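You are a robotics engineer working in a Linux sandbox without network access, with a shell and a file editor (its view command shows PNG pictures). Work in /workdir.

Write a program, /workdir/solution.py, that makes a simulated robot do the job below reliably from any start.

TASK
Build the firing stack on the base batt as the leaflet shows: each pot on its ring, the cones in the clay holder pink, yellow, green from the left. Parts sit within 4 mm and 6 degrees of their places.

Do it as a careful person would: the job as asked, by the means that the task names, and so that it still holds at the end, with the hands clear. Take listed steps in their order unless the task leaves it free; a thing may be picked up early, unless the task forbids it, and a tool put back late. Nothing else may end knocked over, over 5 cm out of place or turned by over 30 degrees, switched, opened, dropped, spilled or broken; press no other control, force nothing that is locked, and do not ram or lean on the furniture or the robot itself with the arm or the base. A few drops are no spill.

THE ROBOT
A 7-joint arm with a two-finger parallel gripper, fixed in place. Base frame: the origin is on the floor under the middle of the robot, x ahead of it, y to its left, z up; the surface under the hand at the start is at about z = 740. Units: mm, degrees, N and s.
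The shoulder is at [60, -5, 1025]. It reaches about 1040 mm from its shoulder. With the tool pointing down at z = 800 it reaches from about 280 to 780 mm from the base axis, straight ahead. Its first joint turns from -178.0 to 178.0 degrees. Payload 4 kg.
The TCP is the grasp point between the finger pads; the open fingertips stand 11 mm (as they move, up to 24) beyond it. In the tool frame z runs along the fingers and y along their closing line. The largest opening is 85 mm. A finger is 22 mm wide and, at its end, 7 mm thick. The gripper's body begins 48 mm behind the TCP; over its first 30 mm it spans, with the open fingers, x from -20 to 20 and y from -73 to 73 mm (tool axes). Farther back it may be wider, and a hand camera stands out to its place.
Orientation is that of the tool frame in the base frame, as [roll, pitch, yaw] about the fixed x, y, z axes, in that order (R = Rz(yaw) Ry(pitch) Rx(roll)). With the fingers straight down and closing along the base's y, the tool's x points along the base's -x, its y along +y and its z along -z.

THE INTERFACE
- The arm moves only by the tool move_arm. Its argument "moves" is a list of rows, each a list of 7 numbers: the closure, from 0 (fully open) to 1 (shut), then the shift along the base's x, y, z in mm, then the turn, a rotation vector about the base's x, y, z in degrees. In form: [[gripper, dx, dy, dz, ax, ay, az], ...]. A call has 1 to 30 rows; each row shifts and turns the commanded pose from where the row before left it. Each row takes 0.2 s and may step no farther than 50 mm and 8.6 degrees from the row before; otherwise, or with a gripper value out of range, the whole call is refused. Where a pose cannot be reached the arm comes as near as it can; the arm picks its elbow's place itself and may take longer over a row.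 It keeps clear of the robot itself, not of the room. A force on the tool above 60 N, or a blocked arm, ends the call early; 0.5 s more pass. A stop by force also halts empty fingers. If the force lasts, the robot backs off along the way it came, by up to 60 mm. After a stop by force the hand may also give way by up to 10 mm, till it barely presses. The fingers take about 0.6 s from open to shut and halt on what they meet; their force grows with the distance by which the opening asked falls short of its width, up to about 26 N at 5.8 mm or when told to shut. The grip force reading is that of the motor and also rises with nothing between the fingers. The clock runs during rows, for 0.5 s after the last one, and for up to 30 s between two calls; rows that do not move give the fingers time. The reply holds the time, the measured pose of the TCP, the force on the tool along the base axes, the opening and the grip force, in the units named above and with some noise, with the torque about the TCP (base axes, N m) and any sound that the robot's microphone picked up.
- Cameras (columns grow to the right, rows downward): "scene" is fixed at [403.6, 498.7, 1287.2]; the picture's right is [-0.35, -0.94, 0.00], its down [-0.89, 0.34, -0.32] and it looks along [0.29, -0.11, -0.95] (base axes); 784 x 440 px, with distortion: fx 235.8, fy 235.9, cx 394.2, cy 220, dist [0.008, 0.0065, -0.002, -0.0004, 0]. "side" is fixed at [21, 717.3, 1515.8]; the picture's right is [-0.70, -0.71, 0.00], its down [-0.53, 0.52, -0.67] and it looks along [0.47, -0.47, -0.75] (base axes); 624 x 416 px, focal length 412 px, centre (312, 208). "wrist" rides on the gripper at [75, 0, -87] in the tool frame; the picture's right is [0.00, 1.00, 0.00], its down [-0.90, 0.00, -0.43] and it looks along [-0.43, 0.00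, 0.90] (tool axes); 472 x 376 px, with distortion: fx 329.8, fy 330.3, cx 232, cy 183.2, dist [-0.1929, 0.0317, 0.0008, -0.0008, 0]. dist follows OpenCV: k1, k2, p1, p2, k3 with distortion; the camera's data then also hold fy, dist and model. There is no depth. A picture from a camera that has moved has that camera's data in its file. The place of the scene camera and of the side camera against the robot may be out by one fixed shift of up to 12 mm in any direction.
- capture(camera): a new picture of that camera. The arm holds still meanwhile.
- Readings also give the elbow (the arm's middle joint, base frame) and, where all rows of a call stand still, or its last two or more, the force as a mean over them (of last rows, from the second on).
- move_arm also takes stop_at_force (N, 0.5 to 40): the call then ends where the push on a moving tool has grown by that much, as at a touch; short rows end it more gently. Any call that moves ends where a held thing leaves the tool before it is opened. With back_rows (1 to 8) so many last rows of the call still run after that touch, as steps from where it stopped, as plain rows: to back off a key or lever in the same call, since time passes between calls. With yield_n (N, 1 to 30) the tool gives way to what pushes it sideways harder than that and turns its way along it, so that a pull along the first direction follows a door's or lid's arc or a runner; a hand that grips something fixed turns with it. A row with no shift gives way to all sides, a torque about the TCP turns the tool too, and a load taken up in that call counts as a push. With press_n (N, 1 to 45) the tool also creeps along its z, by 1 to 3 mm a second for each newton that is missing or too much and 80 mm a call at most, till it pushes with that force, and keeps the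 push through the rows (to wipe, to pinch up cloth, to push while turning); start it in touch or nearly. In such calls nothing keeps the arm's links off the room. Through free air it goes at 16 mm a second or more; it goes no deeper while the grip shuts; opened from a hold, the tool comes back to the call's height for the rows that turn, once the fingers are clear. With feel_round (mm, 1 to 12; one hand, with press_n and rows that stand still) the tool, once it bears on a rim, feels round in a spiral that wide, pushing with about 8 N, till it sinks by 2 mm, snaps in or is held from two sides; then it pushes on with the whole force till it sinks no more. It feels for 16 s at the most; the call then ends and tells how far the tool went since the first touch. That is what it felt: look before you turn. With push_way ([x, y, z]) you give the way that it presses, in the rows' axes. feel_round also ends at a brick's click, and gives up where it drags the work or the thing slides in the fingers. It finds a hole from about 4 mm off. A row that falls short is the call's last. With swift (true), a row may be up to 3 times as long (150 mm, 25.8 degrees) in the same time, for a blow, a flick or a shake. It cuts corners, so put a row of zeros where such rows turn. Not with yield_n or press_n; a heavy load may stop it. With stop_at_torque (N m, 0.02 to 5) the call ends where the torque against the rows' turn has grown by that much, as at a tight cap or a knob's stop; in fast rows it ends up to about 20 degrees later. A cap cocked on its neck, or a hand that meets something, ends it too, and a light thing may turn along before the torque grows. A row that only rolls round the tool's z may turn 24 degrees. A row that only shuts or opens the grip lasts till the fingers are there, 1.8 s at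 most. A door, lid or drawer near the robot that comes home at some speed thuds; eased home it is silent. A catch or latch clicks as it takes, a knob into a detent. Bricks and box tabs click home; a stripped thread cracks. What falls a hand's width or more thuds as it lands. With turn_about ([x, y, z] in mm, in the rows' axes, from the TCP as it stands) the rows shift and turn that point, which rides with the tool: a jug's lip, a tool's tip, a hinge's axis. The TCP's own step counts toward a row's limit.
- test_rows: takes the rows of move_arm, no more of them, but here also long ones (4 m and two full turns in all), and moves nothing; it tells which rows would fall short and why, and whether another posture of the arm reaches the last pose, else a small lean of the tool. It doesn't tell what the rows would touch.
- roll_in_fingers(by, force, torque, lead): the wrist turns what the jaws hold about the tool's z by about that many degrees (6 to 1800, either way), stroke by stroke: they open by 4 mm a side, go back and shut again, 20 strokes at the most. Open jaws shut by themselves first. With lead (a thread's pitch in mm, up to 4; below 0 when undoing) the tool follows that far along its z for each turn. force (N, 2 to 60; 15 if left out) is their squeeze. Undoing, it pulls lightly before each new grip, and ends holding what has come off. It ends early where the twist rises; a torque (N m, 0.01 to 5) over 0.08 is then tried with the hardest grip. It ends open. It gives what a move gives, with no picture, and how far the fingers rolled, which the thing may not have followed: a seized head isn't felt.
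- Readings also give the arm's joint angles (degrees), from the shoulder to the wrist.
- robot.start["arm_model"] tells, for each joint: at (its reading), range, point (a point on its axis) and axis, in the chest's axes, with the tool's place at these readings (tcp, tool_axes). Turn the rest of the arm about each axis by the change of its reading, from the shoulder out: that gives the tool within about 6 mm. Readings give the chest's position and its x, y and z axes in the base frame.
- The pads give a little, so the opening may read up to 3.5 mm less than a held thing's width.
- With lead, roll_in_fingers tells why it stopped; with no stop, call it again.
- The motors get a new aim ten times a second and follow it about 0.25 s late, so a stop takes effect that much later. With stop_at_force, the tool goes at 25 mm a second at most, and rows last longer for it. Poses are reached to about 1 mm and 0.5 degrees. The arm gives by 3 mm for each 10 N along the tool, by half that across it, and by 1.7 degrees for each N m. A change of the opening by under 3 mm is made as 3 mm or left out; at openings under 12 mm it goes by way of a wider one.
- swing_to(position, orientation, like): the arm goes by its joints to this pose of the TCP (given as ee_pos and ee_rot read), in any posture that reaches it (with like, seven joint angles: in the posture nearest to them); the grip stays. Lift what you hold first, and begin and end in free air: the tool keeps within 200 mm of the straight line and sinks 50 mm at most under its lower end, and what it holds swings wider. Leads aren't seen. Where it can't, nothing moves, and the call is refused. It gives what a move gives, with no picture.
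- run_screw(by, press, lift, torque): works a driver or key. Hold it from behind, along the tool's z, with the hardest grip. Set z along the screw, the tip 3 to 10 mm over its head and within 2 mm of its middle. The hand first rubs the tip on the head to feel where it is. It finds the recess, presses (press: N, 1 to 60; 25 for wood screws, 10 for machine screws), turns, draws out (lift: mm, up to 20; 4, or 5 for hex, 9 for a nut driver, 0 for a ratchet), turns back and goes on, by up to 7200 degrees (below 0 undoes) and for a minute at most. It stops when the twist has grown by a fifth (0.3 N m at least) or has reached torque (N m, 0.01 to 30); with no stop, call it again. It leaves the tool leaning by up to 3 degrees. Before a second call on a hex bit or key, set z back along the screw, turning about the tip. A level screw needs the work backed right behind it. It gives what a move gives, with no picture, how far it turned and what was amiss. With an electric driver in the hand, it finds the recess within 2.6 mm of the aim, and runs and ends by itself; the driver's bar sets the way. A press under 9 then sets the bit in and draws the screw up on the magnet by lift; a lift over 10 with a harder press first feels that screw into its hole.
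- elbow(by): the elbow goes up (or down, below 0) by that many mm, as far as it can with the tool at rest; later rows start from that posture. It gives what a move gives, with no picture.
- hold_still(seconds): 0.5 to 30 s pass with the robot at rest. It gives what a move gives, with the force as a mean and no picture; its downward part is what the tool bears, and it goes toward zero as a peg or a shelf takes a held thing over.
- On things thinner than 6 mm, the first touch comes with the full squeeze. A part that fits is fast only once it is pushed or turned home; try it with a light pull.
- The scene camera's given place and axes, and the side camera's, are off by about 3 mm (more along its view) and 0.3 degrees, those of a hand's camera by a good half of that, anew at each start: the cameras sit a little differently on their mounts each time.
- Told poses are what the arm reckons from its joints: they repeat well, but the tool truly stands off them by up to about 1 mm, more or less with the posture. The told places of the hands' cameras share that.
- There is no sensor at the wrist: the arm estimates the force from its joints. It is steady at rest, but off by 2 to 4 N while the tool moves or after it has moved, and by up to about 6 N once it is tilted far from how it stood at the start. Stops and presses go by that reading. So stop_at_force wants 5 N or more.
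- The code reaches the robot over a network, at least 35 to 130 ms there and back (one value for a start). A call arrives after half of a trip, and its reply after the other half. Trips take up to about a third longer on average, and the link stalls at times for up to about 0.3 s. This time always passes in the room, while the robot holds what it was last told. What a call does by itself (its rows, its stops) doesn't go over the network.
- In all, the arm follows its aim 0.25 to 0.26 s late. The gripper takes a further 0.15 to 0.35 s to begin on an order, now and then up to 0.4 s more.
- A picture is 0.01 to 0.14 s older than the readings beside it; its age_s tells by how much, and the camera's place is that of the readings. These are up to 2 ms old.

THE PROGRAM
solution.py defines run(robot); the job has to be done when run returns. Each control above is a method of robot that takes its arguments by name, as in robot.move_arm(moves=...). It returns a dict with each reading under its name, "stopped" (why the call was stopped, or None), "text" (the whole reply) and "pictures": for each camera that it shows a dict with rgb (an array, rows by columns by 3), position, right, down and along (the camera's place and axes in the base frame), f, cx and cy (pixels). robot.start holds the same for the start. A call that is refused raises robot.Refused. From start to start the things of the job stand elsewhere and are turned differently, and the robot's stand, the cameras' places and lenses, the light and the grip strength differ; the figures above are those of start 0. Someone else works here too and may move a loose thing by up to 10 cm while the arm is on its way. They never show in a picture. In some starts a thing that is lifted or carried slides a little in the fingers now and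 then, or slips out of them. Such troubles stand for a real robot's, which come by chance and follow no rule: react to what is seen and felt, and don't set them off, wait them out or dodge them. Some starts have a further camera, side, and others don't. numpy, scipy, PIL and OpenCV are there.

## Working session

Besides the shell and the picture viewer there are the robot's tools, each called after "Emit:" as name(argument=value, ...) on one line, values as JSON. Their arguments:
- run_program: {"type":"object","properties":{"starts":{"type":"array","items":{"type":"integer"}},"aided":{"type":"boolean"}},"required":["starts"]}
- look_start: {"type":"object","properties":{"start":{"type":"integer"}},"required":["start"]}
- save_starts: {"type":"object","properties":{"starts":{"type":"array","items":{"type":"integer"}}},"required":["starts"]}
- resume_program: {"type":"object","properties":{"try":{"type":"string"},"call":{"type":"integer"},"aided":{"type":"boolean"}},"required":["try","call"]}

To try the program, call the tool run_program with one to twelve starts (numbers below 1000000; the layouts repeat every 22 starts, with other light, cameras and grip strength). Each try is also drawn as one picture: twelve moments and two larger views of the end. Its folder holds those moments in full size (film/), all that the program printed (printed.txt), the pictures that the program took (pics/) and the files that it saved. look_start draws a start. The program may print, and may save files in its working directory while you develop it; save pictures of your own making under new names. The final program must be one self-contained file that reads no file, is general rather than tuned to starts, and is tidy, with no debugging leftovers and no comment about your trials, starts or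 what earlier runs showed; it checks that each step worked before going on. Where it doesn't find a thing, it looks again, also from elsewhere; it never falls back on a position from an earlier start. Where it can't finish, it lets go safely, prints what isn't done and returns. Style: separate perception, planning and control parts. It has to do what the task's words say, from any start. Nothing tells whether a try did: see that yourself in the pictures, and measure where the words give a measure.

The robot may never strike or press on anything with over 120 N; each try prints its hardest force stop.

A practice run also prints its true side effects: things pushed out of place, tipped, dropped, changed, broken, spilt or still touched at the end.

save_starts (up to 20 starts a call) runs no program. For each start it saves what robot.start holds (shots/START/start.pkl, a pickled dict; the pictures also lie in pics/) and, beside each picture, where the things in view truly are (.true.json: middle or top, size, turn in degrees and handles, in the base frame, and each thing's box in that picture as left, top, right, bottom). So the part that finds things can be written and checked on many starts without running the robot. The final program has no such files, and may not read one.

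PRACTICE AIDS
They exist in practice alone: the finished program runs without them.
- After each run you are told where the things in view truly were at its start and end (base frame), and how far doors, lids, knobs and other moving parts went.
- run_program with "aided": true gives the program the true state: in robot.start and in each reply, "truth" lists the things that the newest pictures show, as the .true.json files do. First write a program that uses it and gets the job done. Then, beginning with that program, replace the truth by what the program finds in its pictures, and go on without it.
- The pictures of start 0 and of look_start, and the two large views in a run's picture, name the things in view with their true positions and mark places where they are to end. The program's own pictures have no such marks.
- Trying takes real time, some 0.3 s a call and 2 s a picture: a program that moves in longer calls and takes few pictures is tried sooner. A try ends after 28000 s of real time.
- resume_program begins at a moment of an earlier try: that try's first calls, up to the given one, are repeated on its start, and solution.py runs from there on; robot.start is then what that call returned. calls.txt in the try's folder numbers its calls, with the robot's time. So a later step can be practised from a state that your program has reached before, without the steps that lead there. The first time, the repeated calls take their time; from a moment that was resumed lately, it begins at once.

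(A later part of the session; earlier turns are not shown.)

```bash
cd /workdir && cat src/a_geometry.py src/b_hand.py src/b_parts.py
```

```text
"""Builds the firing stack on the base batt, part by part, as the leaflet shows.

Every part has a small solid model. Perception fits these models to the hand camera's pictures,
planning picks grasps and paths that the arm reaches without touching anything, and control
carries each part over, feels it home and looks whether it sits right. Units: mm, degrees, N.
"""
import collections
import contextlib
import functools
import itertools
from dataclasses import dataclass, replace

import cv2
import numpy as np
from scipy.spatial.transform import Rotation

# ======================================================================================
# Geometry
# ======================================================================================

UP = np.array([0.0, 0.0, 1.0])


def pose(position=(0, 0, 0), turn=(0, 0, 0)):
    """A 4x4 transform from a position and a rotation vector."""
    matrix = np.eye(4)
    matrix[:3, :3] = cv2.Rodrigues(np.radians(np.array(turn, float)))[0]
    matrix[:3, 3] = position
    return matrix


def upright(x, y, z, yaw=0.0):
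    return pose((x, y, z), (0, 0, yaw))


def inverse(matrix):
    return np.linalg.inv(matrix)


def apply(matrix, points):
    return np.asarray(points, float) @ matrix[:3, :3].T + matrix[:3, 3]


def shifted(matrix, shift):
    result = matrix.copy()
    result[:3, 3] += shift
    return result


def turn_of(matrix):
    return Rotation.from_matrix(matrix[:3, :3]).as_rotvec(degrees=True)


def between(start, end, fraction):
    result = pose(turn=turn_of(end @ inverse(start)) * fraction) @ start
    result[:3, 3] = start[:3, 3] + (end[:3, 3] - start[:3, 3]) * fraction
    return result


def yaw_of(matrix):
    return np.degrees(np.arctan2(matrix[1, 0], matrix[0, 0]))


def angle_between(a, b):
    return np.degrees(np.arccos(np.clip(np.dot(a, b), -1, 1)))


def tilt_of(matrix):
    return angle_between(matrix[:3, 2], UP)


def wrap(angle, period=360.0):
    return (angle + period / 2) % period - period / 2


def unit(vectors):
    return vectors / np.maximum(np.linalg.norm(vectors, axis=-1, keepdims=True), 1e-9)


def heading(yaw):
    return np.array([np.cos(np.radians(yaw)), np.sin(np.radians(yaw)), 0.0])


def rectangle(width, depth, chamfer=0.0):
    x, y, c = width / 2, depth / 2, chamfer
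    if not c:
        return np.array([(x, -y), (x, y), (-x, y), (-x, -y)], float)
    return np.array([(x, c - y), (x, y - c), (x - c, y), (c - x, y),
                     (-x, y - c), (-x, c - y), (c - x, -y), (x - c, -y)], float)


TRIANGLE = np.array([heading(a)[:2] for a in (90, 210, 330)]) / np.sqrt(3)  # side 1, tip to +y


def edge_samples(points, tangents, first, second, painted=False):
    """Rows of: point, direction, the normals of the two faces that meet there, painted flag."""
    count = len(points)
    columns = [np.broadcast_to(c, (count, 3)) for c in (points, tangents, first, second)]
    return np.column_stack(columns + [np.full(count, float(painted))])


class Loft:
    """A convex outline (a unit circle if None) that is scaled along z by (z, scale) levels."""

    def __init__(self, levels, outline=None, at=(0, 0), spacing=2.5):
        self.z, self.scale = np.array(levels, float).T
        self.outline, self.at, self.spacing = outline, np.array([*at, 0.0]), spacing
        self.slopes = np.diff(self.scale) / np.maximum(np.diff(self.z), 1e-6)
        if outline is not None:
            self.sides = np.roll(outline, -1, 0) - outline
            self.normals = unit(self.sides[:, ::-1] * (1, -1))
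            self.offsets = (self.normals * outline).sum(1)

    def gap(self, points):
        """Roughly the distance of each point from the solid; below zero inside."""
        local = points - self.at
        z = local[..., 2]
        scale = np.interp(z, self.z, self.scale)
        if self.outline is None:
            side = np.hypot(local[..., 0], local[..., 1]) - scale
        else:
            side = (local[..., :2] @ self.normals.T - scale[..., None] * self.offsets).max(-1)
        end = np.maximum(self.z[0] - z, z - self.z[-1])
        return np.where((side > 0) & (end > 0), np.hypot(side, end), np.maximum(side, end))

    def ring(self, level):
        """Points round one level, their outward directions and their unscaled offsets."""
        scale = self.scale[level]
        if self.outline is None:
            count = max(16, int(2 * np.pi * scale / self.spacing))
            outward = np.array([heading(a)[:2] for a in np.arange(count) * 360 / count])
            flat, offsets = outward * scale, np.ones(count)
        else:
            counts = np.round(np.linalg.norm(self.sides, axis=1) * scale / self.spacing).astype(int)
            side = np.repeat(np.arange(len(counts)), counts)
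            along = np.concatenate([(np.arange(n) + 0.5) / max(n, 1) for n in counts])
            flat = (self.outline[side] + self.sides[side] * along[:, None]) * scale
            outward, offsets = self.normals[side], self.offsets[side]
        points = np.column_stack([flat, np.full(len(flat), self.z[level])]) + self.at
        return points, np.column_stack([outward, np.zeros(len(flat))]), offsets

    def wall(self, band, outward, offsets):
        """Normals of the wall between two levels, or of an end face."""
        if band < 0 or band >= len(self.slopes):
            return -UP if band < 0 else UP
        return unit(outward - np.multiply.outer(offsets, UP) * self.slopes[band])

    def heights(self, band):
        count = int(round((self.z[band + 1] - self.z[band]) / self.spacing))
        return self.z[band] + (np.arange(count) + 0.5) / max(count, 1) * np.diff(self.z)[band]

    def edges(self):
        found = []
        for level in range(len(self.z)):
            points, outward, offsets = self.ring(level)
            found.append(edge_samples(points, np.cross(UP, outward), self.wall(level - 1, outward, offsets),
                                      self.wall(level, outward, offsets)))
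        if self.outline is not None:
            normals = np.column_stack([self.normals, np.zeros(len(self.normals))])
            for band, corner in itertools.product(range(len(self.slopes)), range(len(normals))):
                walls = self.wall(band, normals, self.offsets)
                found.append(self.rib(band, self.outline[corner], walls[corner - 1], walls[corner]))
        return np.vstack(found)

    def rib(self, band, direction, first, second):
        z = self.heights(band)
        points = np.column_stack([np.outer(np.interp(z, self.z, self.scale), direction), z]) + self.at
        return edge_samples(points, unit(np.append(direction * self.slopes[band], 1.0)), first, second)

    def limbs(self, eye):
        """Where the line of sight grazes a round wall."""
        found = [np.zeros((0, 13))]
        if self.outline is not None:
            return found[0]
        local = eye - self.at
        for band, slope in enumerate(self.slopes):
            cosine = (self.scale[band] + slope * (local[2] - self.z[band])) / (np.hypot(*local[:2]) + 1e-9)
            if abs(cosine) < 0.98:
                for sign in (1, -1):
                    outward = heading(np.degrees(np.arctan2(local[1], local[0]) + sign * np.arccos(cosine)))
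                    normal, sight = self.wall(band, outward, 1.0), 0.2 * unit(local)
                    found.append(self.rib(band, outward[:2], normal + sight, normal - sight))
        return np.vstack(found)

    def mouth(self, painted=False):
        """The top rim, as the edge of a hollow or as a painted line."""
        points, outward, _ = self.ring(-1)
        return edge_samples(points, np.cross(UP, outward), UP, UP if painted else -outward, painted)


class Shape:
    """Solids less hollows, with painted lines; the origin is the middle of the underside."""

    def __init__(self, solids, hollows=(), lines=()):
        self.solids, self.hollows = solids, hollows
        self.fixed = np.vstack([s.edges() for s in solids] + [h.mouth() for h in hollows]
                               + [line.mouth(painted=True) for line in lines])
        self.surface = np.vstack([s.edges()[:, :3] for s in solids])
        self.box = np.array([self.surface.min(0), self.surface.max(0)])
        self.height = self.box[1, 2]
        self.radius = np.linalg.norm(self.surface[:, :2], axis=1).max()
        self.middle = self.height / 2 * UP
        self.bound = np.hypot(self.radius, self.height / 2)

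    def gap(self, points):
        gap = np.min([s.gap(points) for s in self.solids], axis=0)
        for hollow in self.hollows:
            depth = np.minimum(points[..., 2], (hollow.z[0] + hollow.z[-1]) / 2)
            gap = np.maximum(gap, -hollow.gap(np.concatenate([points[..., :2], depth[..., None]], -1)))
        return gap

    def core(self):
        """A few hundred points that fill the solid evenly."""
        points = np.random.default_rng(0).uniform(*self.box, (900, 3))
        return points[self.gap(points) < 0]

    def hides(self, points, eye):
        """Which of the points (in the shape's frame) this shape hides from the eye."""
        sight = unit(eye - points)
        bounds = (self.box[:, None] - points) / np.where(np.abs(sight) < 1e-9, 1e-9, sight)
        enter, leave = np.maximum(bounds.min(0).max(1), 1.0), bounds.max(0).min(1)
        hidden = enter < leave
        if hidden.any():
            steps = np.linspace(enter[hidden], leave[hidden], int((leave - enter).max() / 2.5) + 3).T
            rays = points[hidden, None] + sight[hidden, None] * steps[..., None]
            hidden[hidden] = (self.gap(rays) < -0.3).any(1)
        return hidden

    def outline(self, eye):
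        """The edge samples that show from the eye."""
        samples = np.vstack([self.fixed] + [s.limbs(eye) for s in self.solids])
        sight = unit(eye - samples[:, :3])
        first, second = ((samples[:, i:i + 3] * sight).sum(1) > 0 for i in (6, 9))
        sharp = (samples[:, 6:9] * samples[:, 9:12]).sum(1) < 0.6
        shows = (first != second) | (first & (sharp | (samples[:, 12] > 0)))
        shows &= np.abs((samples[:, 3:6] * sight).sum(1)) < 0.97
        samples = samples[shows]
        return samples[~self.hides(samples[:, :3], eye)]

# ======================================================================================
# Models: the hand
# ======================================================================================

FULL_OPENING = 85.0
CAMERA_MOUNT = pose((75, 0, -87), (0, -25.5, 0)) @ pose(turn=(0, 0, 90))


def finger_reach(opening):
    """How far the fingertips stand beyond the TCP; they swing on 57 mm links."""
    return 24.5 - 57.15 + np.sqrt(57.15 ** 2 - ((opening - 12) / 2) ** 2)


def bar(start, end, half_thickness, half_width, spacing):
    """Surface points of a box that runs between two (y, z) places of the tool frame."""
    start, end = np.array([0, *start], float), np.array([0, *end], float)
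    half_axes = np.array([(half_width, 0, 0), np.cross((half_thickness, 0, 0), unit(end - start)), (end - start) / 2])
    ticks = [np.linspace(-1, 1, int(np.ceil(2 * np.linalg.norm(axis) / spacing)) + 1) for axis in half_axes]
    grid = np.stack(np.meshgrid(*ticks), -1).reshape(-1, 3)
    return (start + end) / 2 + grid[np.abs(grid).max(1) == 1] @ half_axes


@functools.lru_cache(maxsize=None)
def finger_links(opening):
    """The convex pieces of both fingers as point clouds; the two pads come first."""
    y, z = opening / 2, finger_reach(opening)
    pieces = [bar((y + 3.6, z), (y + 3.6, z - 38), 3.6, 11, 4),
              bar((y + 8, z - 8), (y + 15, z - 48), 6, 8, 5),
              bar((y + 9, z - 43), (11, -86), 7, 19.5, 8),
              bar((y + 2, z - 46), (y + 33, z - 51), 8, 13.5, 8),
              bar((y + 26, z - 48), (61, -96), 8, 13.5, 8)]
    return [piece * (1, side, 1) for piece in pieces for side in (1, -1)]


HAND_BODY = np.vstack([bar((0, -76), (0, -200), 42, 38, 14),
                       bar((0, -78), (0, -124), 17, 21, 10) + (80, 0, 0),
                       bar((0, -78), (0, -126), 20, 11, 10) - (49, 0, 0),
                       bar((0, -165), (0, -205), 45, 25, 15) + (66, 0, 0)])
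# ======================================================================================
# Models: the parts and the leaflet's steps
# ======================================================================================

TABLE_HEIGHT = 740.0
PEGS = [(-83, -57), (83, -57), (0, 58)]
RINGS = [(-66.2, 24.2), (66.2, 24.2)]
HOLDER_PLACE = (0, -49.2)
SOCKETS = [(-30, -3.1), (0, -3.1), (30, -3.1)]


@dataclass(eq=False)
class Kind:
    """What a sort of part looks like and where it is gripped."""
    name: str
    shape: Shape
    tint: tuple               # log red over green and green over blue, against the table
    brightness: tuple         # range of log brightness, against the table
    period: int = 0           # the turn after which it looks the same; 0 for round things
    raised: float = 0.0       # how high its stand holds it over the table
    grip_width: float = 0.0
    grip_heights: tuple = ()  # where the fingertips may be, best first
    grip_yaws: tuple = tuple(range(0, 360, 15))
    grip_rolls: tuple = (0,)  # sideways leans, for a part that cannot be gripped from just any side
    tips: tuple = ()          # the tilts in which it can lie once it has fallen over

    def resting(self, tilt):
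        """Its pose when it rests on a level top with this tilt, with its middle over the origin."""
        tipped = pose(turn=(tilt, 0, 0)) @ pose(-self.shape.middle)
        return shifted(tipped, -apply(tipped, self.shape.surface)[:, 2].min() * UP)

    def twins(self, place):
        """The poses in which it fills the same place."""
        return [place @ upright(0, 0, 0, turn) for turn in range(0, 360, self.period or 15)]

    def nearest_twin(self, place, actual):
        turn = yaw_of(inverse(place) @ actual)
        return place @ upright(0, 0, 0, turn - wrap(turn, self.period) if self.period else turn)


@dataclass(eq=False)
class Part:
    kind: Kind
    pose: np.ndarray

    @property
    def middle(self):
        return apply(self.pose, self.kind.shape.middle)

    @property
    def surface(self):
        return apply(self.pose, self.kind.shape.surface)

    @property
    def fallen(self):
        return tilt_of(self.pose) > 45

    def gap(self, points):
        return self.kind.shape.gap(apply(inverse(self.pose), points))


def agrees(kind, actual, place, shift, turn, height=4.0):
    """Whether a part's pose is within these limits of a place."""
    place = kind.nearest_twin(place, actual)
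    offset = actual[:3, 3] - place[:3, 3]
    return (np.linalg.norm(offset[:2]) < shift and abs(offset[2]) < height
            and np.linalg.norm(turn_of(inverse(place) @ actual)) < turn)


def pot(levels, bore, floor=5):
    return Shape([Loft(levels)], [Loft([(floor, bore), (levels[-1][0], bore)])])


def prop(length):
    peg = Loft([(length, 6.5), (length + 14, 6.5), (length + 16, 4.7)], spacing=1.5)
    return Shape([Loft([(0, 13.5), (length, 13.5)], spacing=2), peg])


def slab(width, depth, height, at=(0, 0), chamfer=0.0, floor=0.0):
    return Loft([(floor, 1), (height, 1)], rectangle(width, depth, chamfer), at, spacing=3)


def rings(height):
    return [Loft([(0, 28), (height, 28)], at=at) for at in RINGS]


BATT_SHAPE = Shape([slab(200, 150, 16)] + [Loft([(16, 6), (22.5, 6), (24, 4.5)], at=at) for at in PEGS],
                   lines=rings(17.2) + [slab(101, 37, 17.2, HOLDER_PLACE)])
SHELF_SHAPE = Shape([slab(200, 150, 8)], [Loft([(-1, 8.2), (8, 8.2)], at=at, spacing=1.5) for at in PEGS]
                    + [slab(24, 48, 8, (x, 0), chamfer=2, floor=-1) for x in (-22, 22)], rings(9.2))
HOLDER_SHAPE = Shape([slab(96, 32, 14)], [Loft([(5, 22.1), (14, 22.1)], TRIANGLE, at, 1.5) for at in SOCKETS])
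RACK_SHAPE = Shape([slab(124, 44, 12)], [Loft([(-1, 12), (12, 12)], at=(x, 0)) for x in (-40, 0, 40)])
CONE_SHAPE = Shape([Loft([(0, 18.6), (9.6, 19.5), (58, 7.85)], TRIANGLE, spacing=1.5)])
DISH_SHAPE = Shape([Loft([(0, 26.5), (2, 28), (11, 28)])], [Loft([(5, 22), (9, 22)]), Loft([(9, 22), (11, 24)])])
LID_SHAPE = Shape([Loft([(0, 18.5), (2, 20), (7, 20)]), Loft([(7, 27), (10, 27)]),
                   Loft([(10, 7), (24, 9), (27, 7)], spacing=1.5)])
JAR_SHAPE = pot([(0, 22), (4.5, 26), (42, 26)], 22)
VASE_SHAPE = pot([(0, 18), (12.3, 25), (42, 25), (54.7, 13.5), (66, 15)], 10.9)
BOWL_SHAPE = pot([(0, 16), (6, 17.5), (14.4, 26), (36, 28)], 24.1, floor=8)
CUP_SHAPE = pot([(0, 17.6), (5, 21), (38.7, 23)], 18.9)

DARK, MIDDLING, LIGHT = (-1.1, -0.2), (-1.0, 0.05), (-0.15, 0.6)
BATT = Kind("batt", BATT_SHAPE, (-0.05, -0.08), LIGHT, period=360)
RACK = Kind("cone rack", RACK_SHAPE, (0.13, 0.15), MIDDLING, period=180)
SHELF = Kind("shelf", SHELF_SHAPE, (-0.05, -0.08), LIGHT, period=360, raised=18,
             grip_width=20, grip_heights=(-3,), grip_yaws=(90, 270))
HOLDER = Kind("cone holder", HOLDER_SHAPE, (0.43, 0.1), MIDDLING, period=360,
              grip_width=32, grip_heights=(3,), grip_yaws=(0, 180), grip_rolls=(0, 7, -7, 13, -13))
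CONES = [Kind(name + " cone", CONE_SHAPE, tint, MIDDLING, period=120,
              grip_width=17, grip_heights=(22, 30), grip_yaws=tuple(range(30, 360, 60)), tips=(94,))
         for name, tint in (("pink", (0.37, -0.25)), ("yellow", (0.06, 0.7)), ("green", (-0.53, 0.07)))]
JAR = Kind("jar", JAR_SHAPE, (-0.4, -0.4), MIDDLING, grip_width=52, grip_heights=(12, 22, 30), tips=(90,))
LID = Kind("lid", LID_SHAPE, (-0.54, -0.48), MIDDLING, grip_width=18, grip_heights=(13,))
VASE = Kind("vase", VASE_SHAPE, (-0.42, 0.02), MIDDLING, grip_width=50, grip_heights=(22, 30), tips=(90,))
BOWL = Kind("bowl", BOWL_SHAPE, (0.4, -0.02), MIDDLING, grip_width=56, grip_heights=(15, 22), tips=(55, 85))
CUP = Kind("cup", CUP_SHAPE, (0.06, 0.42), MIDDLING, grip_width=46, grip_heights=(12, 20, 28), tips=(87,))
DISH = Kind("dish", DISH_SHAPE, (-0.08, -0.15), LIGHT, grip_width=56, grip_heights=(3,))
TALL_PROP = Kind("tall prop", prop(78), (0.13, 0.05), DARK, grip_width=27, grip_heights=(50, 60), tips=(90,))
SHORT_PROP = Kind("short prop", prop(50), (-0.09, -0.17), DARK, grip_width=27, grip_heights=(24, 34), tips=(90,))

LOOSE_THINGS = [SHELF, SHELF, HOLDER, RACK, LID, JAR, VASE, BOWL, CUP, DISH,
                *[TALL_PROP] * 3, *[SHORT_PROP] * 3, *CONES]


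@dataclass(eq=False)
class Step:
    """One part of the leaflet and its place in the frame of an earlier part."""
    name: str
    kind: Kind
    base: str
    place: tuple
    entry: float = 0.0   # how far it sinks onto a peg or into a socket
    follow: float = 0.5  # how much of its base's error it takes over
    leeway: float = 2.1  # how far off it may be set down at the first try

    @property
    def on_batt(self):
        """Its place in the batt's frame."""
        return sum((step.on_batt for step in STEPS if step.name == self.base), np.array(self.place, float))


CORNERS = ("left", "right", "back")
STEPS = [
    Step("holder", HOLDER, "batt", (*HOLDER_PLACE, 16), leeway=1.4),
    *[Step(kind.name, kind, "holder", (*socket, 5), 9, follow=1, leeway=2.5) for kind, socket in zip(CONES, SOCKETS)],
    Step("jar", JAR, "batt", (*RINGS[0], 16)),
    Step("vase", VASE, "batt", (*RINGS[1], 16)),
    Step("lid", LID, "jar", (0, 0, 35), 7),
    *[Step(corner + " tall prop", TALL_PROP, "batt", (*peg, 16), 8) for corner, peg in zip(CORNERS, PEGS)],
    Step("lower shelf", SHELF, "batt", (0, 0, 94), 16),
    Step("dish", DISH, "lower shelf", (*RINGS[0], 8)),
    Step("cup", CUP, "lower shelf", (*RINGS[1], 8)),
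    Step("bowl", BOWL, "dish", (0, 0, 5), 6),
    *[Step(corner + " short prop", SHORT_PROP, corner + " tall prop", (0, 0, 86), 8) for corner in CORNERS],
    Step("top shelf", SHELF, "batt", (0, 0, 152), 16),
]
```

```bash
cd /workdir && cat src/c_view.py src/c_xfit.py
```

```text
# ======================================================================================
# Perception: pictures
# ======================================================================================

PICTURE_SIZE = (560, 430)
PICTURE_MIDDLE = np.array(PICTURE_SIZE) / 2


def log_colours(rgb):
    """Brightness, red over green and green over blue, as logarithms."""
    mix = np.array([[1 / 3, 1 / 3, 1 / 3], [1, -1, 0], [0, 1, -1]], np.float32)
    return cv2.transform(np.log(np.maximum(rgb, 0) + 4), mix)


def sample(image, pixels, method=cv2.INTER_LINEAR):
    return cv2.remap(image, pixels.astype(np.float32), None, method)


@dataclass
class Eye:
    """What is learnt about the hand camera: its place, focal length and colour cast."""
    mount: np.ndarray
    zoom: float = 1.0
    table_warmth: float = -np.inf


class View:
    """One picture of the hand camera, freed of lens distortion, and where it was taken."""

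    def __init__(self, picture, tool, opening, eye):
        self.tool, self.eye, self.focal = tool, eye, picture["f"]
        told = np.array([[self.focal, 0, picture["cx"] - 0.5], [0, picture.get("fy", self.focal), picture["cy"] - 0.5],
                         [0, 0, 1]])
        distortion = np.array(picture.get("dist", np.zeros(5)), float)
        ideal = np.array([[self.focal, 0, PICTURE_MIDDLE[0]], [0, self.focal, PICTURE_MIDDLE[1]], [0, 0, 1]])
        source = cv2.initUndistortRectifyMap(told, distortion, None, ideal, PICTURE_SIZE, cv2.CV_32FC2)[0]
        smooth = cv2.GaussianBlur(picture["rgb"].astype(np.float32), (0, 0), 0.7)
        self.rgb = cv2.remap(smooth, source, None, cv2.INTER_CUBIC, borderMode=cv2.BORDER_REPLICATE)
        self.free = ((source > 2) & (source < np.array(smooth.shape[1::-1]) - 3)).all(-1).astype(np.float32)
        for link in finger_links(round(opening)):
            hull = cv2.convexHull(self.pixels(apply(inverse(eye.mount), link)).round().astype(np.int32))
            cv2.fillConvexPoly(self.free, hull, 0)
            cv2.polylines(self.free, [hull], True, 0, 5)

    @property
    def camera(self):
        return self.tool @ self.eye.mount

    @property
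    def lens(self):
        focal = self.focal * self.eye.zoom
        return np.array([[focal, 0, PICTURE_MIDDLE[0]], [0, focal, PICTURE_MIDDLE[1]], [0, 0, 1]])

    def pixels(self, points):
        """Where points of the camera's frame show."""
        return points[..., :2] / np.maximum(points[..., 2:], 1) * (self.focal * self.eye.zoom) + PICTURE_MIDDLE

    def project(self, points):
        return self.pixels(apply(inverse(self.camera), points))

    def shows(self, pixels):
        return sample(self.free, pixels.reshape(1, -1, 2), cv2.INTER_NEAREST).reshape(pixels.shape[:-1]) > 0

    def warmth(self):
        return cv2.blur(log_colours(self.rgb)[..., 1:].sum(-1), (5, 5)) * self.free

    @property
    def wood(self):
        """Which pixels have the colour of the table."""
        return np.abs(self.warmth - self.eye.table_warmth) < 0.12

    def table_share(self, points):
        """How many of these points of the table's plane lie on the table."""
        return float(sample(self.wood.astype(np.float32), self.project(points)[None]).mean())

    def tones(self):
        """Log colours against those of the table, which takes out exposure and colour cast."""
        colours = log_colours(self.rgb)
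        return colours - np.median(colours[self.wood if self.wood.any() else self.free > 0], axis=0)

    def slopes(self):
        """Products of the colour gradients, from which the contrast across any line follows."""
        smooth = cv2.GaussianBlur(self.rgb, (0, 0), 1.0)
        across, down = (cv2.Sobel(smooth, -1, *order, scale=0.25) for order in ((1, 0), (0, 1)))
        return np.dstack([(a * b).sum(-1) for a, b in ((across, across), (across, 2 * down), (down, down))])

    def likeness(self, kind):
        """How much each pixel has the colour of this kind of part, from 0 to 1."""
        brightness, first, second = cv2.split(self.tones)
        strength = np.hypot(*kind.tint)
        along = (first * kind.tint[0] + second * kind.tint[1]) / strength ** 2
        across = (first * kind.tint[1] - second * kind.tint[0]) / strength / (0.045 + 0.15 * strength)
        low, high = kind.brightness
        return (np.interp(along, (0.25, 0.7, 1.6, 2.4), (0, 1, 1, 0)) * np.exp(-across ** 2 / 2)
                * np.interp(brightness, (low - 0.4, low, high, high + 0.15), (0, 1, 1, 0))).astype(np.float32)
# ======================================================================================
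# Perception: fitting a model's edges to pictures
# ======================================================================================

class Trace:
    """The edges of a part that one view shows, with their places and normals in the picture."""

    def __init__(self, view, part, others=()):
        self.view, self.part = view, part
        eye = view.camera[:3, 3]
        samples = part.kind.shape.outline(apply(inverse(part.pose), eye))
        points = apply(part.pose, samples[:, :3])
        self.whole = len(samples)
        visible = view.shows(view.project(points)) if len(points) else np.zeros(0, bool)
        for other in others:
            if other is not part and visible.any():
                frame = inverse(other.pose)
                visible[visible] = ~other.kind.shape.hides(apply(frame, points[visible]), apply(frame, eye))
        samples, points = samples[visible], points[visible]
        self.points, self.painted = samples[:, :3], samples[:, 12] > 0
        self.pixels = view.project(points)
        self.along = unit(view.project(points + 0.1 * samples[:, 3:6] @ part.pose[:3, :3].T) - self.pixels)
        self.normals = self.along[:, ::-1] * (1, -1)

    def __len__(self):
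        return len(self.points)

    def contrasts(self, poses):
        """For each pose of the part, how much contrast lies across its edges in all."""
        pick = slice(None, None, len(self) // 200 + 1)
        frames = inverse(self.view.camera) @ poses
        pixels = self.view.pixels(self.points[pick] @ frames[:, :3, :3].transpose(0, 2, 1) + frames[:, None, :3, 3])
        u, v = self.normals[pick].T
        contrast = np.sqrt(np.abs((sample(self.view.slopes, pixels) * np.column_stack([u * u, u * v, v * v])).sum(-1)))
        return (contrast / (contrast + 20)).mean(1) * len(self)

    def match(self, reach):
        """Pairs each sample with the best edge of the picture within `reach` pixels across it."""
        offsets = np.arange(-reach - 2, reach + 2.01, 0.5)
        lines = self.pixels[:, None] + self.normals[:, None] * offsets[:, None]
        profile = sum(sample(self.view.rgb, lines + self.along[:, None] * k, cv2.INTER_CUBIC) for k in (-1, 0, 1)) / 3
        grey = profile.mean(-1)
        step = np.linalg.norm(profile[:, 5:-3] - profile[:, 3:-5], axis=-1)
        line = np.maximum((grey[:, :-8] + grey[:, 8:]) / 2 - grey[:, 4:-4], 0)
        response = np.where(self.painted[:, None], line, step)
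        before, here, after = response[:, :-2], response[:, 1:-1], response[:, 2:]
        peaks = here * ((here >= before) & (here > after))
        best = np.arange(len(self)), np.argmax(peaks * np.exp(-0.5 * (offsets[5:-5] / reach) ** 2), axis=1)
        bend = np.minimum(before[best] - 2 * here[best] + after[best], -1e-6)
        self.weights = np.clip((peaks[best] - 3) / 12, 0, 1)
        offset = offsets[5:-5][best[1]] + np.clip(0.25 * (before[best] - after[best]) / bend, -0.25, 0.25)
        self.targets = self.pixels + self.normals * offset[:, None]
        return self

    def tinted(self):
        """The share of the edges that have the part's colour on one side."""
        sides = self.pixels + self.normals * np.array([-3, -1.5, 1.5, 3])[:, None, None]
        return float(sample(self.view.likeness(self.part.kind), sides).max(0).mean())

    def misfit(self, in_camera):
        return ((self.view.pixels(apply(in_camera, self.points)) - self.targets) * self.normals).sum(1)


def solve(misfit, weights, guess, spreads, reach):
    """One robust Gauss-Newton step for unknowns that are expected near zero, within their spreads."""
    errors = misfit(guess)
    slopes = np.column_stack([(misfit(guess + nudge) - errors) / 0.01 for nudge in np.eye(len(guess)) * 0.01])
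    step, stiffness = np.zeros(len(guess)), 1 / spreads ** 2
    for tolerance in reach * np.array([1.0, 0.6, 0.4, 0.3, 0.3]):
        trust = weights / (1 + ((errors + slopes @ step) / tolerance) ** 2) ** 2
        normal = slopes.T @ (slopes * trust[:, None]) + np.diag(stiffness)
        step = -np.linalg.solve(normal, slopes.T @ (trust * errors) + stiffness * guess)
    return guess + step, errors + slopes @ step


def support_of(weights, errors):
    """The share of a model's edges that lie on edges of the pictures."""
    return float(np.mean(weights * np.exp(-errors ** 2)))


def moved(part_pose, middle, change):
    """The pose after a shift and a turn about the part's middle, both along the base's axes."""
    return pose(middle + change[:3], change[3:]) @ pose(-middle) @ part_pose


def traces_of(part, views, others):
    return [trace for trace in (Trace(view, part, others) for view in views) if len(trace) > 10]


def refine(group, views, others, spreads, reaches=(3, 2, 1.5)):
    """Fits parts that move as one to the views. Returns the share of their edges that the views confirm."""
    origins, middle = {part: part.pose for part in group}, group[0].middle
    change, support = np.zeros(6), 0.0
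    for reach in reaches:
        traces = [trace.match(reach) for part in group for trace in traces_of(part, views, others)]
        if not traces:
            return 0.0
        cameras = [inverse(trace.view.camera) for trace in traces]
        weights = np.concatenate([trace.weights for trace in traces])

        def misfit(x):
            motion = moved(np.eye(4), middle, x)
            return np.concatenate([trace.misfit(camera @ motion @ origins[trace.part])
                                   for trace, camera in zip(traces, cameras)])

        change, errors = solve(misfit, weights, change, np.array(spreads, float), reach)
        support = support_of(weights, errors)
        for part in group:
            part.pose = moved(origins[part], middle, change)
    return support


def wide_reaches(shape):
    """Reaches that draw in a rough guess; a small part would lose its way with the widest."""
    return [reach for reach in (20, 16, 12, 8, 6, 4, 3, 2, 1.5) if reach < 2 + shape.bound / 6]


def slide_search(part, views, others, reach, turns=(0,), axes=np.eye(3)[:2]):
    """Moves the part to the shift (along two axes) and turn at which its edges meet most contrast."""
    distance = min(np.linalg.norm(view.camera[:3, 3] - part.middle) for view in views)
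    ticks = np.linspace(-reach, reach, 2 * int(np.ceil(reach / (distance / 250))) + 1)
    shifts = np.stack(np.meshgrid(ticks, ticks), -1).reshape(-1, 2) @ axes
    best = (0.0, part.pose)
    for turn in turns:
        trial = Part(part.kind, moved(part.pose, part.middle, np.array([0, 0, 0, *np.cross(*axes) * turn])))
        traces = traces_of(trial, views, [other for other in others if other is not part])
        if traces:
            poses = np.repeat(trial.pose[None], len(shifts), 0)
            poses[:, :3, 3] += shifts
            scores = sum(trace.contrasts(poses) for trace in traces) / (sum(map(len, traces)) + 10)
            best = max(best, (scores.max(), poses[scores.argmax()]), key=lambda entry: entry[0])
    part.pose = best[1]


def calibrate(plate, views, eye):
    """Fits a plate and the camera's true place and focal length to views from several sides. Returns the support."""
    origin = upright(*plate.pose[:2, 3], TABLE_HEIGHT + plate.kind.raised, yaw_of(plate.pose))
    middle = apply(origin, plate.kind.shape.middle)
    spreads = np.array([10, 10, 0.8, 0.05, 0.05, 10, 2, 2, 3, 0.3, 0.3, 0.3, 0.6] + [0.35, 0.35, 0.2] * len(views))
    change = np.zeros(len(spreads))

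    def adopt(x):
        plate.pose = moved(origin, middle, x[:6])
        eye.mount, eye.zoom = CAMERA_MOUNT @ pose(x[6:9], x[9:12]), 1 + x[12] / 100

    def misfit(x):
        adopt(x)
        sway = dict(zip(views, x[13:].reshape(-1, 3)))
        return np.concatenate([trace.misfit(inverse(trace.view.camera) @ shifted(plate.pose, sway[trace.view]))
                               for trace in traces])

    adopt(change)
    for reach in wide_reaches(plate.kind.shape):
        traces = [trace.match(reach) for trace in traces_of(plate, views, ())]
        if not traces:
            return 0.0
        weights = np.concatenate([trace.weights for trace in traces])
        change, errors = solve(misfit, weights, change, spreads, reach)
        adopt(change)
    return support_of(weights, errors)
```

```bash
cd /workdir && cat src/c_yfind.py src/d_kinematics.py
```

```text
# ======================================================================================
# Perception: finding and following parts
# ======================================================================================

# How far a fit may shift (x, y, z) and turn (about x, y, z) a part, as standard deviations.
RESTING = (10, 10, 0.3, 0.1, 0.1, 10)
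ASKEW = (10, 10, 6, 8, 8, 10)
SETTLED = (1.5, 1.5, 0.3, 0.05, 0.05, 1.5)
GRIPPED = (2, 2, 0.2, 0.7, 0.7, 5)
IN_HAND = (1, 1, 0.6, 1.5, 1.5, 3)
SLID = (4, 4, 4, 6, 6, 6)
SET_DOWN = (3, 3, 1.5, 1, 1, 5)

# The share of a part's edges that a picture shows where the part is, and where it is not.
CERTAIN, CONFIRMED, GONE = 0.55, 0.33, 0.22

# By a part's symmetry: the turn after which its patch of colour repeats, and the turns that its edges then decide.
SEARCH_TURNS = {0: (0, [0]), 120: (0, range(0, 120, 15)), 180: (180, [-3, 0, 3]),
                360: (180, [-3, 0, 3, 177, 180, 183]), "fallen": (180, range(0, 360, 6))}
LEANINGS = [np.zeros(3)] + [lean * heading(yaw) for lean in (15, 30, 45) for yaw in range(0, 360, 1800 // (lean + 25))]


def section(shape, attitude, height, ticks):
    """Which cells of a level grid lie inside the shape at this height."""
    cells = np.stack(np.meshgrid(ticks, ticks, [height]), -1)[:, :, 0]
    return shape.gap(apply(inverse(attitude), cells)) < 0


class ColourMap:
    """Pictures laid over a level grid, to find where a colour fills a part's volume."""

    def __init__(self, views, table, middle, reach, cell):
        self.views, self.cell = views, cell
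        self.corner, self.size = np.array(middle[:2]) - reach, int(2 * reach / cell)
        self.bare = self.depth(self.layer([view.wood for view in views], table) > 0.5)
        self.on_table = self.depth(self.depth(self.bare < 10) < 140) > 115

    def depth(self, cells):
        """How far inside the marked area each cell lies."""
        return np.minimum(cv2.distanceTransform(cells.astype(np.uint8), cv2.DIST_L2, 3), self.size) * self.cell

    def layer(self, images, height):
        """The mean, over each cell, of what the images show at this height."""
        total, count = np.zeros((2, self.size, self.size), np.float32)
        grid = np.array([[self.cell, 0, self.corner[0]], [0, self.cell, self.corner[1]], [0, 0, height], [0, 0, 1]])
        flags = cv2.INTER_LINEAR | cv2.WARP_INVERSE_MAP
        for view, image in zip(self.views, images):
            mapping = view.lens @ inverse(view.camera)[:3] @ grid
            total += cv2.warpPerspective(image * view.free, mapping, total.shape, flags=flags)
            count += cv2.warpPerspective(view.free, mapping, total.shape, flags=flags)
        return total / (count + 0.01)

    def bare_spots(self, radius):
        """The middles of patches of bare table."""
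        return self.corner + np.argwhere(self.bare[::10, ::10] > radius)[:, ::-1] * 10 * self.cell

    def candidates(self, kind, attitude, floor, period):
        """The likeliest poses, with their scores, of a part that rests in this attitude at this height."""
        shape = kind.shape
        surface = apply(attitude, shape.surface)
        half = int((np.linalg.norm(surface[:, :2], axis=1).max() + 12) / self.cell)
        ticks = np.arange(-half, half + 1) * self.cell
        heights = np.arange(surface[:, 2].max() - 0.5, surface[:, 2].min(), -2.0)
        areas = np.array([section(shape, attitude, height, ticks).sum() for height in heights])
        heights = heights[np.argmax(areas > 0.3 * areas.max())::9][:3]
        images = [view.likeness(kind) for view in self.views]
        layers = [self.layer(images, floor + height) for height in heights]
        yaws = np.arange(0, period, np.clip(500 / half / self.cell, 4, 30)) if period else np.zeros(1)
        best, best_yaw = np.zeros((2, self.size, self.size), np.float32)
        for yaw in yaws:
            sections = [section(shape, upright(0, 0, 0, yaw) @ attitude, height, ticks) for height in heights]
            distance = self.depth(~sections[0])
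            surround = (distance > 4) & (distance < 12)
            score = np.mean([cv2.filter2D(layer, -1, inside / np.float32(max(inside.sum(), 1)))
                             for layer, inside in zip(layers, sections)], axis=0)
            score -= cv2.filter2D(layers[0], -1, surround / np.float32(surround.sum()))
            best_yaw[score > best] = yaw
            best = np.maximum(best, score * self.on_table)
        while best.max() > 0.08:
            row, column = np.unravel_index(best.argmax(), best.shape)
            x, y = self.corner + np.array([column, row]) * self.cell
            yield float(best[row, column]), upright(x, y, floor, best_yaw[row, column]) @ attitude
            cv2.circle(best, (int(column), int(row)), int(max(0.7 * shape.radius, 16) / self.cell), 0, -1)


def best_views(views, part, count=4):
    """The views that show most of a part from nearest by."""
    points = part.surface[::7]
    worth = [view.shows(view.project(points)).mean() ** 2 / np.linalg.norm(view.camera[:3, 3] - part.middle)
             for view in views]
    return [views[i] for i in np.argsort(worth)[::-1][:count] if worth[i] > 0.25 * max(worth)]


def overlap(part, other):
    """Whether a part would lie in another, or in its stand."""
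    points = apply(part.pose, part.kind.shape.core)
    if other.kind.raised:
        points[:, 2] = np.maximum(points[:, 2], other.middle[2])
    return np.mean(other.gap(points) < 0) > 0.1


class Scene:
    """The table, the parts that have been found on it, and where they are."""

    def __init__(self):
        self.eye = Eye(CAMERA_MOUNT)
        self.table = TABLE_HEIGHT
        self.parts = []
        self.bare_spots = []

    def learn_table(self, view):
        """Takes the warmest colour that fills a good part of any view for that of the table."""
        self.eye.table_warmth = max(self.eye.table_warmth, float(np.percentile(view.warmth[view.free > 0], 80)))

    def colour_map(self, views, middle, reach=700):
        return ColourMap(views, self.table, middle, reach, 2.5 if reach > 400 else 2.0)

    def lacking(self):
        kinds = list(LOOSE_THINGS)
        for part in self.parts:
            if part.kind in kinds:
                kinds.remove(part.kind)
        return kinds

    def forget(self, part):
        self.parts = [other for other in self.parts if other is not part]

    def has_room(self, part, ignored=None):
        return not any(overlap(part, other) for other in self.parts if other is not ignored)

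    def guesses(self, kind, colours, count, floor, tilt=0, plate=None):
        """Parts that may rest at this height and tilt, each with measures of how well colour and edges agree."""
        period, turns = SEARCH_TURNS["fallen" if tilt else kind.period]
        reach, found = 4 + kind.shape.radius / 15 + (6 if tilt else 0), []
        for colour, guess in colours.candidates(kind, kind.resting(tilt), floor, period):
            part = Part(kind, guess)
            borne = plate is None or plate.gap(np.append(part.middle[:2], floor)) < 13
            views = best_views(colours.views, part) if borne and self.has_room(part) else []
            if views:
                slide_search(part, views, self.parts, reach, turns)
                found.append((colour, refine([part], views, self.parts, RESTING), part))
            if len(found) == count:
                break
        return found

    def plates(self, views):
        """What may be the batt, likeliest first."""
        colours = self.colour_map(views, np.mean([view.tool[:3, 3] for view in views], 0))
        guesses = sorted(self.guesses(BATT, colours, 6, self.table), key=lambda guess: -guess[0] * guess[1])
        return [part for _, _, part in guesses[:3]]

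    def adopt_batt(self, plate, views):
        """Calibrates the camera on a plate. Returns the batt, unless a shelf explains the views better."""
        rivals = [Part(kind, plate.pose @ upright(0, 0, 0, turn)) for kind in (BATT, SHELF) for turn in (0, 180)]
        best = max(rivals, key=lambda rival: calibrate(rival, views, self.eye))
        if calibrate(best, views, self.eye) < CERTAIN:
            self.eye.mount, self.eye.zoom = CAMERA_MOUNT, 1.0
        elif best.kind is BATT:
            self.parts, self.table = [best], best.pose[2, 3]
            return best
        return None

    def discover(self, kinds, colours):
        """Adds one upright part for each of these kinds that the pictures show."""
        for kind in dict.fromkeys(kinds):
            wanted = kinds.count(kind)
            guesses = self.guesses(kind, colours, wanted + 4, self.table + kind.raised)
            for colour, support, part in sorted(guesses, key=lambda guess: -guess[0] * guess[1]):
                if wanted and colour * support > 0.12 and self.has_room(part):
                    self.parts.append(part)
                    wanted -= 1

    def search(self, kind, colours, spot):
        """Poses, best first, for a part that was lost at this spot and may stand or lie on the table or a plate."""
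        floors = [(self.table + height, None) for height in {0.0, kind.raised}]
        floors += [(plate.pose[2, 3] + plate.kind.shape.solids[0].z[-1], plate)
                   for plate in self.parts if plate.kind in (BATT, SHELF)]
        found = []
        for (floor, plate), tilt in itertools.product(floors, (0, *kind.tips)):
            for colour, support, part in self.guesses(kind, colours, 2 if plate else 7, floor, tilt, plate):
                if colour * support > 0.05:
                    nearness = 1 / (1 + np.linalg.norm(part.middle - spot) / 400)
                    found.append((np.sqrt(colour) * support * nearness, part.pose))
        distinct = []
        for _, guess in sorted(found, key=lambda entry: -entry[0]):
            if not any(agrees(kind, guess, other, 6, 12) for other in distinct):
                distinct.append(guess)
        return distinct

    def track(self, part, views, spreads, reach=0.0, turns=(0,), axes=np.eye(3)[:2]):
        """Follows a part from where it was last known; it stays there unless the views confirm the fit."""
        others = [other for other in self.parts if other is not part]
        best = Part(part.kind, part.pose)
        support = refine([best], views, others, spreads)
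        if reach:
            searched = Part(part.kind, part.pose)
            slide_search(searched, views, others, reach, turns, axes)
            rival = refine([searched], views, others, spreads)
            if rival > support + 0.02:
                best, support = searched, rival
        if support > CONFIRMED:
            part.pose = best.pose
        return support

    def examine(self, part, views):
        """Fits a part that may be turned otherwise than guessed, or lean. Returns whether it is there."""
        others = [other for other in self.parts if other is not part]
        weight = apply(part.pose, part.kind.shape.core.mean(0))
        ends = (0, 180) if part.fallen or part.kind.period == 360 else (0,)
        turns = range(-45, 61, 15) if part.kind in CONES and not part.fallen else range(-10, 11, 5)
        best = (0.0, part.pose)
        for lean, end in itertools.product(LEANINGS, ends):
            if lean.any() and best[0] > CERTAIN:
                break
            trial = Part(part.kind, moved(moved(part.pose, weight, np.append(np.zeros(5), end)), weight,
                                          np.append(np.zeros(3), lean)))
            slide_search(trial, views, others, 14, turns if part.kind.period or part.fallen or lean.any() else (0,))
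            fits = [] if lean.any() else [(refine([trial], views, others, RESTING), trial.pose)]
            support = refine([trial], views, others, ASKEW, wide_reaches(part.kind.shape))
            fits += [(support - 0.1, trial.pose)] if self.has_room(trial, part) else []
            best = max([best, *fits], key=lambda fit: fit[0])
        support, part.pose = best
        return support > CONFIRMED and self.has_colour(part, views)

    def track_together(self, group, views):
        """Follows a part on the table and all that it bears. Returns False if the views show that they are gone."""
        foot = group[0].pose
        for part in group:
            part.pose = upright(*foot[:2, 3], self.table, yaw_of(foot)) @ inverse(foot) @ part.pose
        if sum(len(trace) for part in group for trace in traces_of(part, views, self.parts)) < 150:
            return True
        before = [part.pose for part in group]
        support = refine(group, views, self.parts, SETTLED, (5, 3, 2, 1.5))
        if support < CONFIRMED:
            for part, earlier in zip(group, before):
                part.pose = earlier
        return support > GONE

    def has_colour(self, part, views):
        return any(trace.tinted() > 0.25 for trace in traces_of(part, views, self.parts))

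    def plain_views(self, part, views):
        """The views that show nearly all of a part from near by."""
        near = [view for view in views if np.linalg.norm(part.middle - view.camera[:3, 3]) < 340]
        return [trace.view for trace in traces_of(part, near, self.parts) if len(trace) > max(30, 0.7 * trace.whole)]

    def is_gone(self, part, view):
        """Whether the view should show the part plainly, and does not."""
        return bool(self.plain_views(part, [view])) and self.track(part, [view], RESTING, 4) < GONE
# ======================================================================================
# Planning: the arm
# ======================================================================================

TOOL_DOWN = np.diag([-1.0, 1.0, -1.0, 1.0])
UPPER_ARM, FOREARM, WRIST_TO_TCP = 420.8, 314.4, 309.0


def tool_pose(position, yaw, lean=0.0):
    """The fingers point down, the camera looks toward `yaw`; a lean raises the camera's side."""
    return upright(*position, yaw) @ pose(turn=(0, lean, 0)) @ TOOL_DOWN


class Kinematics:
    """What the arm reaches with its elbow up, and paths that swing round its shoulder."""

    def __init__(self, start):
        foot, shoulder = start["arm_model"]["point"][:2]
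        self.shoulder = np.array(start["chest position"]) + (foot[0], foot[1], shoulder[2])

    def polar(self, tool):
        """Azimuth, radius, height, spin (0..360, 180 in the wrist's middle) and lean of a pose."""
        offset = tool[:3, 3] - self.shoulder
        azimuth = np.degrees(np.arctan2(offset[1], offset[0]))
        local = upright(0, 0, 0, -azimuth) @ tool @ TOOL_DOWN
        lean = unit(np.cross(UP, local[:3, 2])) * tilt_of(local)
        spin = yaw_of(pose(turn=-lean) @ local) % 360
        return np.array([azimuth, np.hypot(*offset[:2]), tool[2, 3], spin, *lean[:2]])

    def from_polar(self, azimuth, radius, height, spin, lean_x=0.0, lean_y=0.0):
        base = upright(*self.shoulder[:2], 0, azimuth)
        return base @ pose((radius, 0, height), (lean_x, lean_y, 0)) @ tool_pose((0, 0, 0), spin)

    def posture(self, tool):
        """The distance from shoulder to wrist, the wrist's bend and its roll."""
        along = tool[:3, 2]
        wrist = tool[:3, 3] - WRIST_TO_TCP * along - self.shoulder
        span = np.linalg.norm(wrist)
        cosine = (span ** 2 + FOREARM ** 2 - UPPER_ARM ** 2) / (2 * span * FOREARM)
        slope = np.arcsin(wrist[2] / span) - np.arccos(np.clip(cosine, -1, 1))
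        outward = unit(wrist * (1, 1, 0))
        forearm = outward * np.cos(slope) + UP * np.sin(slope)
        hinge = unit(np.cross(along, forearm))
        bend = angle_between(forearm, along) * np.sign(np.dot(hinge, np.cross(outward, UP)))
        return span, bend, np.degrees(np.arctan2(-hinge @ tool[:3, 0], hinge @ tool[:3, 1]))

    def strain(self, tool):
        """Zero for an easy pose, about one near the arm's limits, infinite beyond them."""
        span, bend, roll = self.posture(tool)
        spin = self.polar(tool)[3] - 180
        if not 290 < span < 722 or not 8 < bend < 112 or max(abs(roll), abs(spin)) > 158:
            return np.inf
        beyond = ((span - 680) / 40, (330 - span) / 40, (28 - bend) / 15, (max(abs(roll), abs(spin)) - 110) / 35)
        return float(np.sum(np.maximum(beyond, 0) ** 2))

    def drawn_in(self, tool):
        """The pose, drawn toward the shoulder until the arm reaches it."""
        outward = unit((tool[:3, 3] - self.shoulder) * (1, 1, 0))
        for _ in range(60):
            if self.posture(tool)[0] < 722:
                break
            tool = shifted(tool, -4 * outward)
        return tool

    def swing(self, start, end, spin=None):
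        """Poses from start to end round the shoulder; `spin` tells how far the wrist is wound."""
        first, last = self.polar(start), self.polar(end)
        if spin is not None:
            first[3] = spin + wrap(first[3] - spin)
        return [self.from_polar(*(first + (last - first) * k)) for k in np.linspace(0, 1, 25)]
```

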